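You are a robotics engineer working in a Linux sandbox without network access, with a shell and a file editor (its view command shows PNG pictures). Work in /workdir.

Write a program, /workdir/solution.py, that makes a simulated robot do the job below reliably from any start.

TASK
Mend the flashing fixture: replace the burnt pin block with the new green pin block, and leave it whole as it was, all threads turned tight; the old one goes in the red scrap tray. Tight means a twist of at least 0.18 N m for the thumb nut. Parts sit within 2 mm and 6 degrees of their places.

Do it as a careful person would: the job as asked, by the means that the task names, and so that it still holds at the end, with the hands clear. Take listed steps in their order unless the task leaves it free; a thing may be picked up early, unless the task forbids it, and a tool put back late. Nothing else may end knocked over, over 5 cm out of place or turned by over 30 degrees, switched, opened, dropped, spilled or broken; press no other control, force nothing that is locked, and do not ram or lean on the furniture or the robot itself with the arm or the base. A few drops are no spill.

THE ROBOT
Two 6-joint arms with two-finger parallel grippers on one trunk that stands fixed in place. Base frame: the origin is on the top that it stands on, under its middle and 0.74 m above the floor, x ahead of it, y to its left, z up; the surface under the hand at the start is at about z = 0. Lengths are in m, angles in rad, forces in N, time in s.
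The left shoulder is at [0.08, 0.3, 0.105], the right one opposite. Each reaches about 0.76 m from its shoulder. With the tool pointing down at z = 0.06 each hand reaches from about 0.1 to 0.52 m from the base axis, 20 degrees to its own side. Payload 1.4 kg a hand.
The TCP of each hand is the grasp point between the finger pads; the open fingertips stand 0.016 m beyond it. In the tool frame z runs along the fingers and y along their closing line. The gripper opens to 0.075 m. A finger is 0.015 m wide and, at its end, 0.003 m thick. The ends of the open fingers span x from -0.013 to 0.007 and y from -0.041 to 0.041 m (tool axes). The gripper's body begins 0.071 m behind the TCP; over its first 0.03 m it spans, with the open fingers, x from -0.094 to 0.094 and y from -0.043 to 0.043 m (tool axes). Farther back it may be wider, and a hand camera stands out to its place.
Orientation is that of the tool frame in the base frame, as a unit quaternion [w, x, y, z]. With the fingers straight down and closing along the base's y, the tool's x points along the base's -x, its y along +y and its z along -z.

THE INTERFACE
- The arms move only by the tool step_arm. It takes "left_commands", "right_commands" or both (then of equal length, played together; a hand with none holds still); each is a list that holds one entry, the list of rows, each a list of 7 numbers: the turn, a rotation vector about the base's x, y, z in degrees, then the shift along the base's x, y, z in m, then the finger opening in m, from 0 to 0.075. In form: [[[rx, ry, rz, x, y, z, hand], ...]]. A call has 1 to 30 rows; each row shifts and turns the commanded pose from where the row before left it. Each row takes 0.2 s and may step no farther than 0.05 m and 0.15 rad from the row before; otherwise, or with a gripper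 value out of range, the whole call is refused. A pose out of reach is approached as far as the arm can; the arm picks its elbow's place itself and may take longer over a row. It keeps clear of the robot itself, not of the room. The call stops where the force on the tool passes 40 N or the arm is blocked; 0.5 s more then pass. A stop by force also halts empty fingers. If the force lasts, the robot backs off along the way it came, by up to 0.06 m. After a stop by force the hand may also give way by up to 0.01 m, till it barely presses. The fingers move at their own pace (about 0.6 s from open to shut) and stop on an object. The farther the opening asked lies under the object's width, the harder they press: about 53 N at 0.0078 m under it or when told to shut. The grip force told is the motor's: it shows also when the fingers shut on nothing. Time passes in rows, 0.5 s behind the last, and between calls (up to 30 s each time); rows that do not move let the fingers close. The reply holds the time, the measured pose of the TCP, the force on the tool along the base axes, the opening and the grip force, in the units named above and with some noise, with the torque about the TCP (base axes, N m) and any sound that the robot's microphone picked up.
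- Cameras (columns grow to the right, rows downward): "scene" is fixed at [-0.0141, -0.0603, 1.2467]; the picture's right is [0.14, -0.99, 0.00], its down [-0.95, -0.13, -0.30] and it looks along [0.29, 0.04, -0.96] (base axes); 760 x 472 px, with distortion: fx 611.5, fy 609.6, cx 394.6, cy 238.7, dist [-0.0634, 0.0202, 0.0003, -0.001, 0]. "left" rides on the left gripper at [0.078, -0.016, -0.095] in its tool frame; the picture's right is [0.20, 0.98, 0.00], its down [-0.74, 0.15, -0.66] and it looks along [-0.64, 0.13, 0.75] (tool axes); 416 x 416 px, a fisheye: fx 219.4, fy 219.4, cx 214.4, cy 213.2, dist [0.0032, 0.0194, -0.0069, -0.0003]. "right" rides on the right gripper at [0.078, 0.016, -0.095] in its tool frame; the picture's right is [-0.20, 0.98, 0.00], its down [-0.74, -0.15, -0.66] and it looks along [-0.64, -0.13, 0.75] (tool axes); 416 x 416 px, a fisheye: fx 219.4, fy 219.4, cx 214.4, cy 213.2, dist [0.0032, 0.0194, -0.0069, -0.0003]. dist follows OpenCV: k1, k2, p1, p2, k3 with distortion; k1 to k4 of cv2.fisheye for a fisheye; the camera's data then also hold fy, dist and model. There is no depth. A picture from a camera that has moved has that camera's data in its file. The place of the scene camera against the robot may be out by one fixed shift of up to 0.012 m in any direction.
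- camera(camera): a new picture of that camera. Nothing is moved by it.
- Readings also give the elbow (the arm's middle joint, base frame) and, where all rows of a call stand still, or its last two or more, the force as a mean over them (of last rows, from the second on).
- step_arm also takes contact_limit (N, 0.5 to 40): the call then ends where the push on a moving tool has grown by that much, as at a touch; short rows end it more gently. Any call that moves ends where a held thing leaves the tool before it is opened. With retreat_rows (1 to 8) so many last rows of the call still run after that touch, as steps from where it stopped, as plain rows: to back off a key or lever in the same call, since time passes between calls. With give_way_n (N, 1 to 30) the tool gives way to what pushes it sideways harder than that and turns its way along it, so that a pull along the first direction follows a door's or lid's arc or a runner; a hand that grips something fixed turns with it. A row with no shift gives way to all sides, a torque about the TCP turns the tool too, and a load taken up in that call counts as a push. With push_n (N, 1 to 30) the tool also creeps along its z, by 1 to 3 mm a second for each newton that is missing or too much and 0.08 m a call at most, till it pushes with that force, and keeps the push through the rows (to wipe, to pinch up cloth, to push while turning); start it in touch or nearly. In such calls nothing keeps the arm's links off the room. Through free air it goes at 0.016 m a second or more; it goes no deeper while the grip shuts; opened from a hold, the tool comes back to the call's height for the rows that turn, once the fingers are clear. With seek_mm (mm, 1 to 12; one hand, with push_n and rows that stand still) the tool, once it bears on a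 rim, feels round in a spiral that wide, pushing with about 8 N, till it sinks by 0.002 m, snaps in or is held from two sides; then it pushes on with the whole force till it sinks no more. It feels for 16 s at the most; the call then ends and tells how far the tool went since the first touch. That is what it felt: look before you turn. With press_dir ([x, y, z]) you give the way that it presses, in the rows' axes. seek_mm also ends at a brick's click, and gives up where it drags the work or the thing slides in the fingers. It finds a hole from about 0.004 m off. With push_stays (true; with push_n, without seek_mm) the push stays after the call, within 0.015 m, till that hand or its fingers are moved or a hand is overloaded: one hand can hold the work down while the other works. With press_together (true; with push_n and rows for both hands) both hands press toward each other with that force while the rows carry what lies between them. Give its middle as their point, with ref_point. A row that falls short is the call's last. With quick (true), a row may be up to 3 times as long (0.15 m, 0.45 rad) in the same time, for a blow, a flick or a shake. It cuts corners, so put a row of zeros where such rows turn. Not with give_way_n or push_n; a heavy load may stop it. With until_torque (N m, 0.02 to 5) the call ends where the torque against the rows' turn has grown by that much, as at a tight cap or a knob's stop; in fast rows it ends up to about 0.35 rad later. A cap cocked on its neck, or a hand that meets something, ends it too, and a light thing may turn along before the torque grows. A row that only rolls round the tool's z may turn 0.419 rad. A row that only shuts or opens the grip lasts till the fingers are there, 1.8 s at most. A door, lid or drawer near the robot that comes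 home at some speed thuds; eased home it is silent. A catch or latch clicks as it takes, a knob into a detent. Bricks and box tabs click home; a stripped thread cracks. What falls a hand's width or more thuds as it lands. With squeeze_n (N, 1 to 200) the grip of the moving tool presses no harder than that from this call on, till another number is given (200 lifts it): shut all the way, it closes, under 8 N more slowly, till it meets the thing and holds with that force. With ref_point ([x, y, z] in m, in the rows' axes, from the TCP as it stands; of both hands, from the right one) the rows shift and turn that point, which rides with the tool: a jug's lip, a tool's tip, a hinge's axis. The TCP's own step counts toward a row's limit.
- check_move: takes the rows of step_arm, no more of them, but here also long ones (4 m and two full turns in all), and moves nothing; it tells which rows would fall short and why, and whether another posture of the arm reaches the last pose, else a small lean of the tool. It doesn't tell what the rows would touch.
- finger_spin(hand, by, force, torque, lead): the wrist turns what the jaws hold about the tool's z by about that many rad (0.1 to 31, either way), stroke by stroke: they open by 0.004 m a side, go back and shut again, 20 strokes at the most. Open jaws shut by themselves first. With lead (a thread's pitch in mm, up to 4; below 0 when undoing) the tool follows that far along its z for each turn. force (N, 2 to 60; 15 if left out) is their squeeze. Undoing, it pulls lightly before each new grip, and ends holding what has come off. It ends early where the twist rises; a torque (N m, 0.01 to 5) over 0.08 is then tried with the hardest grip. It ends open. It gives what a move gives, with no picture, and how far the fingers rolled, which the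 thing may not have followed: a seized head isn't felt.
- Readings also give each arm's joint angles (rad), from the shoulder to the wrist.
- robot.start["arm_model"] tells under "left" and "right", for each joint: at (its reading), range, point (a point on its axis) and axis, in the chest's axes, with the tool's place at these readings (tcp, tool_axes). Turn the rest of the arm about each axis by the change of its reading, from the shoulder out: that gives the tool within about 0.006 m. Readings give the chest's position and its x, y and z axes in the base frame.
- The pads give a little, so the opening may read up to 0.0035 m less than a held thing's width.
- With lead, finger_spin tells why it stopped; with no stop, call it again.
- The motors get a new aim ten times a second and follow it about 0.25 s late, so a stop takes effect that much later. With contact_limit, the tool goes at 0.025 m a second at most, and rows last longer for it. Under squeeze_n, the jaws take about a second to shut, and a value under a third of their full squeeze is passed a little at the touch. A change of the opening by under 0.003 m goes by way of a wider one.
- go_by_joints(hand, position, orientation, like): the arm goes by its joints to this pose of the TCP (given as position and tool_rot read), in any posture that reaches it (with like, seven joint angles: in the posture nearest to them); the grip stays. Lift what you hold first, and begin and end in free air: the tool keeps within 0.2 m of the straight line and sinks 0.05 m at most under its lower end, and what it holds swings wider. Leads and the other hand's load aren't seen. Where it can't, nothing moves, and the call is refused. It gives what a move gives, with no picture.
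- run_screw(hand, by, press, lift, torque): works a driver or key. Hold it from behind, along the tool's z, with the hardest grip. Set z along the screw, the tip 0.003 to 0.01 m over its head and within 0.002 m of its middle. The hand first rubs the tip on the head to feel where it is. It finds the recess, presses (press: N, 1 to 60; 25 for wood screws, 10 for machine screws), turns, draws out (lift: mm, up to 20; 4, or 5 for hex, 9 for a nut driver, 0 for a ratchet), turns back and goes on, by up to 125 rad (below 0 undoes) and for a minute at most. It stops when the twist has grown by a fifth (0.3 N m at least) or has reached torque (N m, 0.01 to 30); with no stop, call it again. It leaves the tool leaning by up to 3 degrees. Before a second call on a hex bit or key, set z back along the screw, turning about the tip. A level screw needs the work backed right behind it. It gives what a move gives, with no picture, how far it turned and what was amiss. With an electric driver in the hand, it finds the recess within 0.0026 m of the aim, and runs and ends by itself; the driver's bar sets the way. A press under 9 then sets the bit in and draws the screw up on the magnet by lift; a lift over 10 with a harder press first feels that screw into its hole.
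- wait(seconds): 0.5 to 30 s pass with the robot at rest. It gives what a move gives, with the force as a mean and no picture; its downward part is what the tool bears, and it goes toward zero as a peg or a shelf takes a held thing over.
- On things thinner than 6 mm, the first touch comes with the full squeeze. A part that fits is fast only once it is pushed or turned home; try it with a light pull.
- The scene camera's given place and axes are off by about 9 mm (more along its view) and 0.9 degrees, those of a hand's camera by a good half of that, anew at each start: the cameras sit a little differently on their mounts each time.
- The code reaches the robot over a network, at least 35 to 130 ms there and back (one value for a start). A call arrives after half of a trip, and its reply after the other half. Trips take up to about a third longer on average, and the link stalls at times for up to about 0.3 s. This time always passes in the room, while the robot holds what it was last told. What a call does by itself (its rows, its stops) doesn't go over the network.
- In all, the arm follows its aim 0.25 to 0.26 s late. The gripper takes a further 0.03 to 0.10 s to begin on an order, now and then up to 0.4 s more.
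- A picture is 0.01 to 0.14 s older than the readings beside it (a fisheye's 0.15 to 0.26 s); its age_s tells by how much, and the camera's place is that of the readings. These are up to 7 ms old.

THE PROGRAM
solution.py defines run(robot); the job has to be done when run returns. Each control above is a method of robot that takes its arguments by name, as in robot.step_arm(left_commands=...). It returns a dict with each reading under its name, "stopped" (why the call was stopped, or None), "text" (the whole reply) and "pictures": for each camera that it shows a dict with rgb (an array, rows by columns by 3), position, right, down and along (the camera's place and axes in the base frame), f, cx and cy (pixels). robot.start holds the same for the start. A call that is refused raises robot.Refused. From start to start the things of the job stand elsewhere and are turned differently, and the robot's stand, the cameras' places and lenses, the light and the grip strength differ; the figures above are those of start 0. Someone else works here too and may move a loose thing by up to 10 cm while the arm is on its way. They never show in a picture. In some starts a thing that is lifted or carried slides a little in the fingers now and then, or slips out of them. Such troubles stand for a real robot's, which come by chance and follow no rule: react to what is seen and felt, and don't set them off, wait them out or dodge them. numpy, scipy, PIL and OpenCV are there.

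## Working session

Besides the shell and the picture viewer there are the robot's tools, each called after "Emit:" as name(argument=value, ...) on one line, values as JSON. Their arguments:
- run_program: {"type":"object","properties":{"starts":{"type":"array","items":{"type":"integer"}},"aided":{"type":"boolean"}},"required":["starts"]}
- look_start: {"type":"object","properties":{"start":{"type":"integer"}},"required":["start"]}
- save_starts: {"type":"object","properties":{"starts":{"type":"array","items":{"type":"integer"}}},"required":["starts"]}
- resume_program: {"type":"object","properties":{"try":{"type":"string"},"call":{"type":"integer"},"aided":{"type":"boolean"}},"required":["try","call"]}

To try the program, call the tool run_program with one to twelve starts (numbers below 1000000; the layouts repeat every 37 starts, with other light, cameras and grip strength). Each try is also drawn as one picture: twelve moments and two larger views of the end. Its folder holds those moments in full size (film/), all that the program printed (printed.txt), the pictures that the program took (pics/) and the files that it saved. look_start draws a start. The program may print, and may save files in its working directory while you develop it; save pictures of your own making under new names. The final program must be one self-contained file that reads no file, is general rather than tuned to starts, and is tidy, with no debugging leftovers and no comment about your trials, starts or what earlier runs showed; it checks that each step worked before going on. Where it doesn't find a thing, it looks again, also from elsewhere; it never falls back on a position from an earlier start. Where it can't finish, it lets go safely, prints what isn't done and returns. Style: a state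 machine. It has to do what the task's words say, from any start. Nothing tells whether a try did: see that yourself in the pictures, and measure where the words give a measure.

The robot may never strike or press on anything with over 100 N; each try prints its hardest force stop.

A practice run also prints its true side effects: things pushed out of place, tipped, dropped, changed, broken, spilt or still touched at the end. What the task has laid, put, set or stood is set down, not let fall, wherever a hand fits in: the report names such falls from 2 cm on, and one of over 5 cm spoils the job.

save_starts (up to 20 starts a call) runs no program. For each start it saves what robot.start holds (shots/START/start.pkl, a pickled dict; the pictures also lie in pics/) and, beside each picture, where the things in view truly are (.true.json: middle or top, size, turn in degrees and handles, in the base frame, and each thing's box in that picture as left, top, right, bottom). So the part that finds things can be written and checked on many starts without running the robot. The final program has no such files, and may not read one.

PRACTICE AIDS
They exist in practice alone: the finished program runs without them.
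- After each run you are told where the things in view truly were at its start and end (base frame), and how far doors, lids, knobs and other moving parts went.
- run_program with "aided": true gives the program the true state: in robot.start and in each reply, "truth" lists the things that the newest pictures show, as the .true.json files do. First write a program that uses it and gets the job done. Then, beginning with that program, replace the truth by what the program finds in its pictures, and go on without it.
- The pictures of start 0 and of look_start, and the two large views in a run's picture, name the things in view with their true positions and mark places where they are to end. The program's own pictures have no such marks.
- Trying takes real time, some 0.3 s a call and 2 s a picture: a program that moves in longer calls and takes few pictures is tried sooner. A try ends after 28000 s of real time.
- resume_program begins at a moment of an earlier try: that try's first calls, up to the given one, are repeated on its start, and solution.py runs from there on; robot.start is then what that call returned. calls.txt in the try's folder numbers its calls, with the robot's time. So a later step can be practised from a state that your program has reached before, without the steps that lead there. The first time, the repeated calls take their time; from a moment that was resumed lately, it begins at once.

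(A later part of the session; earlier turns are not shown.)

```bash
cd /workdir; ls; ls runs | tail -30; wc -l dev/src/*; cat runs/027_start54/trace.txt | cut -c1-220 | head -120
```

```text
crop.py
dev
mont.py
pics
pp.sh
runs
shots
solution.py
start0
v
022_start40
022_start41
022_start42
022_start44
022_start45
022_start46
022_start47
022_start48
022_start53
023_start42
024_start42
025_start0
025_start3
025_start4
025_start9
026_start0
026_start3
026_start4
027_start1
027_start42
027_start49
027_start50
027_start51
027_start52
027_start54
027_start55
027_start56
027_start57
027_start58
027_start59
   99 dev/src/a_geometry.py
  181 dev/src/b_shapes.py
  317 dev/src/c_pictures.py
  361 dev/src/d_arm.py
  326 dev/src/e_bench.py
   98 dev/src/f_plan.py
  473 dev/src/g_job.py
 1855 total
[0] begin l  0s/4s 
[1] survey r  28s/56s 
[16] allot r  28s/7s 
[19] unscrew r right thumb nut 172s/255s [300.0, 96.0, 66.0] y-90.0 t0 [300.0, -16.0, 72.0] y-100.0 t0
    nut 65.3/65.0
[78] unscrew r right thumb nut 189s/29s [300.0, 96.0, 66.0] y-90.0 t0 [302.0, -13.0, 85.0] y100.0 t1
    [91] lower True z-expected -3.8 xy [1.38 1.59]
[86] park r right thumb nut 205s/36s [300.0, 96.0, 66.0] y-90.0 t0 [182.0, -68.0, 7.0] y102.0 t0
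[94] check r right thumb nut 205s/2s [300.0, 96.0, 66.0] y-90.0 t0 [182.0, -68.0, 7.0] y102.0 t0
[97] unscrew l left thumb nut 377s/268s [302.0, 93.0, 82.0] y-70.0 t1 [182.0, -68.0, 7.0] y102.0 t0
    [169] lower True z-expected -3.3 xy [-1.18  0.02]
[164] park l left thumb nut 392s/32s [176.0, 151.0, 7.0] y-69.0 t0 [182.0, -68.0, 7.0] y102.0 t0
[172] check l left thumb nut 392s/2s [176.0, 151.0, 7.0] y-69.0 t0 [182.0, -68.0, 7.0] y102.0 t0
[174] pick l red bridge 411s/31s [300.0, 40.0, 50.0] y-90.0 t0
[185] grasp l red bridge 416s/10s [301.0, 38.0, 80.0] y-90.0 t1
    [193] lower True z-expected -3.7 xy [-1.02 -1.09]
[188] park l red bridge 430s/29s [288.0, 180.0, 10.0] y0.0 t0
[196] check l red bridge 430s/2s [288.0, 180.0, 10.0] y0.0 t0
    [209] lower True z-expected -1.4 xy [ 0.58 -0.59]
[198] pick l reference board 448s/29s [300.0, 40.0, 41.0] y-90.0 t0
[210] grasp l reference board 452s/7s [302.0, 37.0, 51.0] y-91.0 t1
    [218] lower True z-expected -2.5 xy [ 1.12 -1.06]
[213] park l reference board 466s/26s [236.0, -89.0, 4.0] y-91.0 t0
[221] check l reference board 466s/2s [236.0, -89.0, 4.0] y-91.0 t0
[223] pick l nest plate 489s/37s [300.0, 39.0, 37.0] y-90.0 t0
[237] grasp l nest plate 495s/11s [301.0, 39.0, 73.0] y-90.0 t0
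    [245] lower True z-expected -2.9 xy [-0.53 -0.83]
[240] park l nest plate 507s/89s [189.0, 38.0, 3.0] y-91.0 t0
[248] check l nest plate 507s/4s [189.0, 38.0, 3.0] y-91.0 t0
[251] pick r burnt pin block 524s/12s [300.0, 40.0, 27.0] y-90.0 t0
[257] grasp r burnt pin block 528s/7s [302.0, 42.0, 36.0] y-90.0 t0
    [267] lower True z-expected -5.7 xy [ 0.11 -1.03]
[260] discard r burnt pin block 544s/24s [324.0, -168.0, 13.0] y-121.0 t0
[270] check r burnt pin block 544s/2s [324.0, -168.0, 13.0] y-121.0 t0
[273] pick l green pin block 552s/5s [173.0, 227.0, 9.0] y19.0 t0
[276] pick l green pin block 570s/20s [173.0, 227.0, 9.0] y19.0 t0
[288] grasp l green pin block 574s/7s [175.0, 228.0, 20.0] y19.0 t1
    [315] lower True z-expected -1.7 xy [-1.15 -0.75]
[291] seat l green pin block 618s/68s [300.0, 40.0, 27.0] y-90.0 t0
    [322] seat off [-0.06 -0.71] -0.0 q0.88 [0.2  0.11] -0.0 q0.92 True
[318] verify l green pin block 625s/9s [300.0, 40.0, 27.0] y-90.0 t0
    [338] lower True z-expected -0.7 xy [-0.75 -0.05]
[323] pick l nest plate 651s/28s [189.0, 38.0, 3.0] y-91.0 t0
[339] grasp l nest plate 655s/6s [190.0, 36.0, 12.0] y-91.0 t1
    [356] lower True z-expected -2.0 xy [0.19 0.2 ]
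[342] seat l nest plate 684s/42s [300.0, 40.0, 37.0] y-90.0 t0
    [361] seat off [ 0.3  -0.29] -0.1 q1.00 True
[359] verify l nest plate 685s/3s [300.0, 40.0, 37.0] y-90.0 t0
    [378] lower True z-expected -2.2 xy [-0.42 -0.62]
[362] pick l reference board 721s/37s [236.0, -89.0, 4.0] y-91.0 t0
grasp, reference board: the fingers have missed it
[383] grasp l reference board 726s/6s [244.0, -91.0, 8.0] y-100.0 t149
[385] recover l reference board 729s/3s [245.0, -90.0, 4.0] y-101.0 t180
[387] check l reference board 729s/2s [245.0, -90.0, 4.0] y-101.0 t180
[388] find l reference board 735s/9s [245.0, -90.0, 4.0] y-101.0 t180
pick, reference board: it does not show under the hand
[392] pick r reference board 759s/26s [245.0, -90.0, 4.0] y-101.0 t180
[402] recover r reference board 764s/4s [245.0, -90.0, 4.0] y-101.0 t180
[404] check r reference board 764s/3s [245.0, -90.0, 4.0] y-101.0 t180
[407] pick l reference board 776s/8s [245.0, -90.0, 4.0] y-101.0 t180
[409] find l reference board 782s/9s [245.0, -90.0, 4.0] y-101.0 t180
[412] pick l reference board 788s/6s [245.0, -90.0, 4.0] y-101.0 t180
[414] find l reference board 793s/7s [245.0, -90.0, 4.0] y-101.0 t180
pick, reference board: it does not show under the hand
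[418] pick r reference board 816s/24s [245.0, -90.0, 4.0] y-101.0 t180
[427] recover r reference board 819s/3s [245.0, -90.0, 4.0] y-101.0 t180
[429] check r reference board 819s/3s [245.0, -90.0, 4.0] y-101.0 t180
[432] pick l reference board 832s/7s [245.0, -90.0, 4.0] y-101.0 t180
[434] find l reference board 837s/7s [245.0, -90.0, 4.0] y-101.0 t180
[437] pick l reference board 843s/5s [245.0, -90.0, 4.0] y-101.0 t180
[439] find l reference board 848s/6s [245.0, -90.0, 4.0] y-101.0 t180
[442] pick l reference board 853s/5s [245.0, -90.0, 4.0] y-101.0 t180
```

```bash
cd /workdir; cat dev/src/g_job.py
```

```text
# ---------------------------------------------------------------- the job

class Job:
    """The state machine. Each state does one step, checks it and returns the next state."""

    # Places to look from: x and y from the fixture, the height and the turn. y and turn are the left arm's.
    VIEWS = [(-0.06, 0.11, 0.125, -30), (0.02, 0.05, 0.125, 0), (0.0, 0.03, 0.12, -80)]
    MORE_VIEWS = [(0.04, 0.18, 0.14, 0), (-0.1, 0.2, 0.14, -30), (-0.1, 0.02, 0.14, -90), (0.03, 0.26, 0.14, 60)]
    PATIENCE = 10  # troubles with one part before giving up
    REPEATS = 30  # of one state with one part before giving up
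    SWING = 100 * DEG  # of the wrist, to either side
    TIGHT = 0.35  # N m as read, the wrist's friction included

    def __init__(self, robot):
        self.link, self.bench = Link(robot), Bench()
        self.arms = [Arm(self.link, "left"), Arm(self.link, "right")]
        self.planner = Planner(self.bench, self.arms)
        self.arm = self.arms[0]  # the one at work; the other waits at home
        self.part = self.grip = None
        self.troubles, self.visits = Counter(), Counter()

    def run(self):
        state = self.begin
        while state:
            state = self.advance(state)

    def advance(self, state):
        self.visits[state.__name__, self.part] += 1
        try:
            following = state()
        except Trouble as trouble:
            print(f"{state.__name__}, {self.part.name if self.part else 'bench'}: {trouble}")
            self.troubles[self.part] += 1
            if state in (self.pick, self.grasp):
                self.planner.failures[self.part, self.arm, self.grip.kind] += 1
            if state == self.park and self.arm.load and self.part.spot is not None:
                self.planner.bad_spots.append(self.part.spot)
            following = self.recover
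        stuck = self.troubles[self.part] >= self.PATIENCE or max(self.visits.values()) >= self.REPEATS
        return self.give_up if stuck and following else following

    # What the states share

    def use(self, arm):
        if arm is not self.arm:
            self.travel(self.arm.home)
            self.arm = arm

    def travel(self, goal):
        self.arm.move(*self.planner.route(self.arm, goal))

    def rise(self, height):
        """Go straight up, gently."""
        tool = self.arm.tool()
        self.arm.move(*self.arm.path(tool, raised(tool, height))[1:], pace=0.008)

    def view(self, arm, x, y, z, turn):
        self.use(arm)
        self.travel(self.bench.base.frame @ tool_at((x, y * arm.side, z), turn * arm.side * DEG))

    def look(self):
        """A picture from the working hand; it also tells where the hand and its load truly are."""
        arm, marks = self.arm, self.bench.landmarks()
        picture = arm.look()
        if arm.load and not arm.find_hold(picture):
            print(f"the {arm.load.name} does not show clearly in the fingers")
        picture.carried = arm.carried()
        picture.oriented = arm.take_bearings(picture, [(mark.shape, mark.frame) for mark in marks],
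                                             self.bench.things(*marks) + picture.carried).good
        picture.carried = arm.carried()
        return picture

    def sight(self, part):
        """Look at a part that the hand is near; tells whether both are placed."""
        picture = self.look()
        if part.seated:
            return picture.oriented
        if not self.bench.locate(picture, part):
            return False
        if not self.bench.on_fixture(part.frame):
            self.arm.take_bearings(picture, [(part.shape, part.frame)], self.bench.things(part))
        return True

    def line_up(self, goal):
        """Bring the tool onto the frame that goal() gives, by looking and correcting."""
        for _ in range(4):
            self.arm.settle(goal())
            oriented = self.look().oriented
            error = gap(goal(), self.arm.tool())
            if oriented and norm(error[:2]) < 0.0009 and abs(error[2]) < 0.0015 and abs(error[5]) < 0.6 * DEG:
                return
        if not oriented:
            raise Trouble("the fixture does not show")

    def hunt(self, thing):
        """Look for a thing from all round, first with the hand at work."""
        arms = [self.arm] if self.arm.load else sorted(self.arms, key=lambda arm: arm is not self.arm)
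        for views in (self.VIEWS, self.MORE_VIEWS):
            for arm in arms:
                for view in views:
                    self.view(arm, *view)
                    if self.bench.locate(self.look(), thing) and (thing is not self.bench.new or self.bench.label_read):
                        return
        raise Trouble(f"the {thing.name} was not found")

    def nut_height(self, nut):
        """Look how high the nut sits on its stud; where it does not show, the height reckoned from its turns."""
        picture = self.look()
        quality, frame = self.bench.fit(picture, nut, nut.frame, spread(0.3, 0.3, 3, 0.5, 0.5, 0.1))
        return frame[2, 3] if quality > 0.6 and picture.oriented else nut.frame[2, 3]

    def on_nut(self, nut, turn):
        """The tool frame for gripping the nut with the wrist turned by so much."""
        place = nut.frame[:3, 3] + nut.grips[0].tool[:3, 3]
        return tool_at(place, self.arm.chain.bearing(place) + turn)

    def wind_up(self, nut, turn):
        """Bring the open fingers round the nut with the wrist turned by so much."""
        arm, tool = self.arm, self.on_nut(nut, turn)
        arm.opening = nut.grips[0].opening
        if norm(gap(tool, arm.tool())[:3]) > 0.01:
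            self.travel(raised(tool, 0.025))
            self.look()
            arm.move(*arm.path(arm.tool(), tool)[1:], pace=0.008)
            if not self.look().oriented:
                raise Trouble("the fixture does not show")
        else:
            arm.roll(tool_at(tool[:3, 3], arm.chain.heading(arm.tool())), tool)
        arm.settle(arm.path(arm.tool(), tool)[-1], 0.002)

    def stroke(self, nut, sense, squeeze):
        """Turn the nut by one swing of the wrist, down the thread if sense is 1 and up if it is -1."""
        arm, start = self.arm, self.on_nut(nut, sense * self.SWING)
        self.wind_up(nut, sense * self.SWING)
        nut.frame = raised(nut.frame, -sense * self.SWING / np.pi * nut.PITCH)
        arm.opening = 0.0
        arm.roll(start, self.on_nut(nut, -sense * self.SWING), squeeze_n=squeeze)
        if abs(arm.read("opening") - nut.WIDTH) > 0.004:
            raise Trouble("the fingers have lost it")

    def feel(self, tool, height):
        """Touch the level that lies this far under the fingertips' place, and go up from there."""
        arm, level = self.arm, raised(tool, -height)
        arm.lower(raised(level, -0.005), level[2, 3] + 0.0025)
        touched = arm.tool()[2, 3]
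        if touched > level[2, 3] + 0.006:
            raise Trouble("the hand meets something on the way down")
        if height > 0.002:
            arm.settle(raised(tool, touched - level[2, 3] + 0.0008))
        else:
            arm.move(arm.sink_to(touched + 0.001))

    def lift(self):
        """Draw the part that the fingers are shut on clear; tells whether it came. If not, they let go."""
        arm, part, grip, tool = self.arm, self.part, self.grip, self.arm.tool()
        step = gap(inv(tool) @ part.frame, inv(grip.tool)) * [1, 0, 1, 0, 1, 0]
        arm.take(part, grip, moved(inv(grip.tool), step))
        seated, part.seated = part.seated, False
        if not arm.draw(raised(tool, self.bench.headroom(part, part.frame))):
            arm.move(tool, pace=0.008)
            part.seated = seated and part in self.bench.nuts
            arm.open(grip.opening)
            return False
        part.frame, part.misses = None, []
        self.planner.failures.clear()
        self.look()
        if part.lie != UPRIGHT and not grip.makeshift:
            arm.take(part, grip._replace(makeshift=True), arm.hold @ part.tip(grip))
        return True

    def set_down(self, frame):
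        """Lower the load onto this frame, which lies just below, and let go."""
        arm, part = self.arm, self.arm.load
        tool = frame @ inv(arm.hold)
        if not arm.lower(raised(tool, -0.01), tool[2, 3] + 0.004):
            raise Trouble("it met nothing to rest on")
        if arm.tool()[2, 3] > tool[2, 3] + 0.007:
            raise Trouble("it met something on the way down")
        part.frame = levelled(arm.tool() @ arm.hold, frame[2, 3])
        arm.release()
        self.rise(0.04)

    # States

    def begin(self):
        """Find the fixture in the scene camera's picture or, failing that, from the hands."""
        bench, picture = self.bench, Picture(self.link.shot("scene"))
        others = [(arm, y) for y in (0.15, 0.05) for arm in self.arms]
        while not bench.find_fixture(picture):
            if not others:
                raise Trouble("the fixture was not found")
            arm, y = others.pop(0)
            self.use(arm)
            self.travel(tool_at((0.3, y * arm.side, 0.14), 0))
            picture = arm.look()
        for thing in (bench.tray, bench.new):
            thing.frame = bench.discover(picture, thing)
        return self.survey

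    def survey(self):
        """Look round with both hands for the tray, the green block and room for the parts."""
        bench = self.bench
        for arm in self.arms:
            mounted = False
            for view in self.VIEWS:
                self.view(arm, *view)
                mounted = mounted or arm.find_mount()
                picture = self.look()
                if picture.oriented:
                    for thing in (bench.tray, bench.new):
                        if thing.frame is None or norm(thing.frame[:2, 3] - picture.camera[:2, 3]) < 0.15:
                            bench.locate(picture, thing)
                    bench.note_mat(picture)
            if not mounted:
                raise Trouble(f"the {arm.hand} fingers do not show clearly")
        return self.allot

    def allot(self):
        """Keep the handiest room on the mat for the parts that are hardest to place."""
        for thing in (self.bench.tray, self.bench.new):
            if thing.frame is None:
                self.hunt(thing)
        for part in (self.bench.plate, self.bench.bridge, self.bench.board):
            hold = self.planner.choose_hold(part, False)
            part.spot = self.planner.choose_spot(hold.arm, hold.grip, part)
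        return self.choose

    def choose(self):
        """Pick the next part to work on, and the arm for it."""
        bench, due = self.bench, self.bench.due()
        if not due:
            return self.inspect
        part = self.part = due[0]
        if part in bench.nuts and part.seated:
            self.use(self.planner.spinner(part))
            return self.screw if bench.scrapped else self.unscrew
        _, arm, self.grip = self.planner.choose_hold(part, bench.scrapped or part is bench.old)
        self.use(arm)
        return self.pick

    def unscrew(self):
        """Turn the nut till it has climbed to the end of its thread, and lift it off."""
        nut = self.part
        nut.tight = False
        self.stroke(nut, -1, nut.squeeze)
        while nut.frame[2, 3] < nut.seat[2, 3]:
            self.stroke(nut, -1, nut.squeeze)
        nut.frame = self.bench.seat_of(nut)
        self.grip = nut.grips[0]._replace(tool=inv(nut.frame) @ self.on_nut(nut, self.SWING))
        if self.lift():
            return self.deliver
        nut.frame = levelled(nut.frame, min(self.nut_height(nut) + 0.001, nut.seat[2, 3]))
        return self.unscrew

    def pick(self):
        """Bring the open fingers down round the part."""
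        arm, part, grip, bench = self.arm, self.part, self.grip, self.bench
        planned, lie, nested = part.frame, part.lie, part is bench.board and bench.at_seat(part, part.frame)
        arm.opening = grip.width + arm.SPARE if nested else grip.opening
        self.travel(raised(planned @ grip.tool, 0.045))
        if not self.sight(part):
            part.misses.append(planned[:3, 3])
            self.planner.failures[part, arm, grip.kind] += 0.4
            return self.find
        if part is bench.new and not bench.label_read:
            return self.find
        change = gap(part.frame, planned)
        if norm(change[:3]) > 0.015 or abs(change[5]) > 10 * DEG or part.lie != lie:
            return self.choose
        # For a low grip the height is felt out: on the board's own disc in the nest, else on the mat.
        tips = grip.kind.place[2]
        ledge = BOARD_DISC if nested else 0.0 if tips < 0.004 and part.frame[2, 3] == 0 else None
        for height in (part.top - tips + 0.006, 0.0 if ledge is None else 0.002):
            arm.move(*arm.path(arm.tool(), raised(part.frame @ grip.tool, height))[1:], pace=0.008)
            if not self.sight(part) or part.lie != lie:
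                raise Trouble("it does not show under the hand")
            arm.settle(raised(part.frame @ grip.tool, height))
        if ledge is not None:
            self.feel(part.frame @ grip.tool, tips - ledge)
        return self.grasp

    def grasp(self):
        """Shut the fingers, a little higher if they catch on something wider, and lift the part."""
        arm, part, wide = self.arm, self.part, self.arm.opening
        for _ in range(3):
            excess = arm.shut(part.squeeze) - self.grip.width
            if -0.004 < excess < 0.002:
                break
            arm.open(wide)
            if excess < 0:
                raise Trouble("the fingers have missed it")
            arm.settle(raised(arm.tool(), 0.0015))
        else:
            raise Trouble("the fingers do not get to its sides")
        if self.lift():
            return self.deliver
        if part in self.bench.nuts and self.bench.at_seat(part, part.frame):
            part.frame, part.seated = self.bench.seat_of(part), True
        raise Trouble("it does not come away")

    def deliver(self):
        """Decide where the load goes."""
        arm, part = self.arm, self.part
        if not self.bench.scrapped and part is not self.bench.old:
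            return self.park
        if self.planner.choose_goal(arm, arm.present_grip(), part) is None:
            return self.park
        return self.discard if part is self.bench.old else self.seat

    def park(self):
        """Put the load down on bare mat."""
        arm, part, bench = self.arm, self.part, self.bench
        part.spot = self.planner.choose_spot(arm, arm.present_grip(), part)
        self.travel(raised(part.spot, 0.035) @ inv(arm.hold))
        bench.note_strays(self.look())
        if not bench.is_free(part, part.spot):
            raise Trouble("the spot is taken")
        arm.move(*arm.path(arm.tool(), raised(part.spot, 0.008) @ inv(arm.hold))[1:], pace=0.008)
        self.set_down(part.spot)
        part.spot = None
        return self.check

    def discard(self):
        """Put the burnt block down in the tray."""
        arm, bench = self.arm, self.bench
        for height in (0.06, 0.035):
            goal = self.planner.choose_goal(arm, arm.present_grip(), bench.old)
            if goal is None:
                return self.park
            self.travel(raised(goal, height) @ inv(arm.hold))
            if not bench.locate(self.look(), bench.tray):
                self.hunt(bench.tray)
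                return self.deliver
        goal = flat_pose(*bench.tray.frame[:2, 3], bench.TRAY_FLOOR, yaw_of(goal))
        if norm(gap(goal, arm.tool() @ arm.hold)[:2]) > 0.012:
            raise Trouble("the tray has moved")
        arm.move(*arm.path(arm.tool(), raised(goal, 0.008) @ inv(arm.hold))[1:], pace=0.008)
        self.set_down(goal)
        return self.check

    def seat(self):
        """Put the load in its place in the fixture, and see that it is all the way down."""
        arm, part, bench = self.arm, self.part, self.bench
        goal = self.planner.choose_goal(arm, arm.present_grip(), part)
        if goal is None:
            return self.park
        over = raised(goal, part.entry + 0.004 - goal[2, 3])
        self.travel(raised(over, 0.012) @ inv(arm.hold))
        self.look()
        self.line_up(lambda: over @ inv(arm.hold))
        for attempt in range(3):
            tool = goal @ inv(arm.hold)
            if attempt:
                arm.jiggle(tool)
            arm.lower(raised(tool, -0.008), tool[2, 3] + 0.002, most=7)
            self.look()
            off = gap(arm.tool() @ arm.hold, goal)
            if norm(off[:2]) > 0.0016 + 0.0003 * self.troubles[part]:
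                break
            if part in bench.nuts and off[2] < -0.004:
                part.lay(OVERTURNED)
                arm.take(part, arm.grip._replace(makeshift=True), arm.hold @ pose(UP * 0.004))
                raise Trouble("it finds no thread, so it is upside down")
            if off[2] < 0.002:
                arm.release()
                part.frame = bench.seat_of(part)
                return self.verify
        raise Trouble(f"it stays {norm(off[:3]):.4f} m from its place")

    def verify(self):
        """See that the part has stayed in its seat; from two sides unless the studs hold it."""
        arm, part = self.arm, self.part
        self.rise(0.03)
        place = np.r_[part.frame[:2, 3], max(arm.tool()[2, 3], 0.1)]
        bearing = arm.chain.bearing(place)
        turn = wrap(arm.chain.heading(arm.tool()) - bearing)
        pictures, needed = [], 1 if part.entry == STUD_TOP else 2
        for swing in (0, 100, 10, 90):
            if swing:
                self.travel(tool_at(place, bearing + turn - np.copysign(swing * DEG, turn)))
            pictures.append(self.look())
            if len(pictures) >= needed and self.bench.shows_seated(pictures[-needed:], part):
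                part.seated = True
                return self.choose
        raise Trouble("it does not sit in its place")

    def check(self):
        """See how the part that has left the fingers lies."""
        return self.choose if self.sight(self.part) else self.find

    def screw(self):
        """Run the nut down with a light grip, which slips before it could do harm."""
        nut = self.part
        while nut.frame[2, 3] > nut.HOME + 0.0003:
            self.stroke(nut, 1, 12)
        return self.tighten

    def tighten(self):
        """Turn the nut in small steps till it takes the torque, and see that it is down."""
        nut, arm = self.part, self.arm
        for _ in range(4):
            self.wind_up(nut, self.SWING)
            nut.frame = levelled(nut.frame, max(self.nut_height(nut) - 0.0005, nut.HOME))
            if nut.frame[2, 3] > nut.HOME + 0.002:
                return self.screw
            if abs(arm.shut(60) - nut.WIDTH) > 0.004:
                raise Trouble("the fingers have missed it")
            turn, step = self.SWING, 6 * DEG
            while turn > -self.SWING:
                turn -= step
                arm.move(arm.reachable(self.on_nut(nut, turn)))
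                torque = arm.read("ft_torque")[2]
                if torque > self.TIGHT:
                    arm.open(nut.grips[0].opening)
                    nut.frame, nut.tight = levelled(nut.frame, nut.HOME), True
                    self.rise(0.02)
                    return self.choose
                step = (5 if torque > 0.13 else 16) * DEG
        raise Trouble("it does not come tight")

    def find(self):
        """Look for a part that is not where it was."""
        self.hunt(self.part)
        return self.choose

    def inspect(self):
        """Look over the finished work."""
        bench = self.bench
        self.part = bench.old
        self.hunt(bench.tray)
        if not bench.locate(self.look(), bench.old):
            self.hunt(bench.old)
        return self.choose if bench.due() else self.finish

    def recover(self):
        """Get clear of the work, and go on from how things stand."""
        arm, part = self.arm, self.part
        if not arm.load:
            arm.open(max(arm.opening, 0.035))
        if arm.tool()[2, 3] < 0.11:
            self.rise(0.025)
        if part is None:
            return self.begin if self.bench.base.frame is None else self.survey
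        if arm.load:
            return self.deliver
        return self.choose if part.seated else self.check

    def give_up(self):
        """Put down what is held, draw back and tell what is left to do."""
        arm, bench = self.arm, self.bench
        with suppress(Trouble):
            if arm.load:
                self.park()
        with suppress(Trouble):
            if arm.load:
                arm.lower(arm.sink_to(FINGER_REACH), arm.tool()[2, 3])
        with suppress(Trouble):
            arm.open(max(arm.opening, 0.035))
            self.travel(arm.home)
        left = [f"the {part.name} is not {'in the tray' if part is bench.old else 'in its place'}"
                for part in (bench.old, bench.new, *bench.stack)
                if not (bench.scrapped if part is bench.old else part.seated)]
        left += [f"the {nut.name} is not tight" for nut in bench.nuts if not nut.tight]
        print("Not done:", "; ".join(left) or "the last check")

    def finish(self):
        """Take the hand clear of the work."""
        self.travel(self.arm.home)
        print("Done: the green pin block is fitted, both nuts are tight and the burnt block is in the tray.")


def run(robot):
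    Job(robot).run()
```

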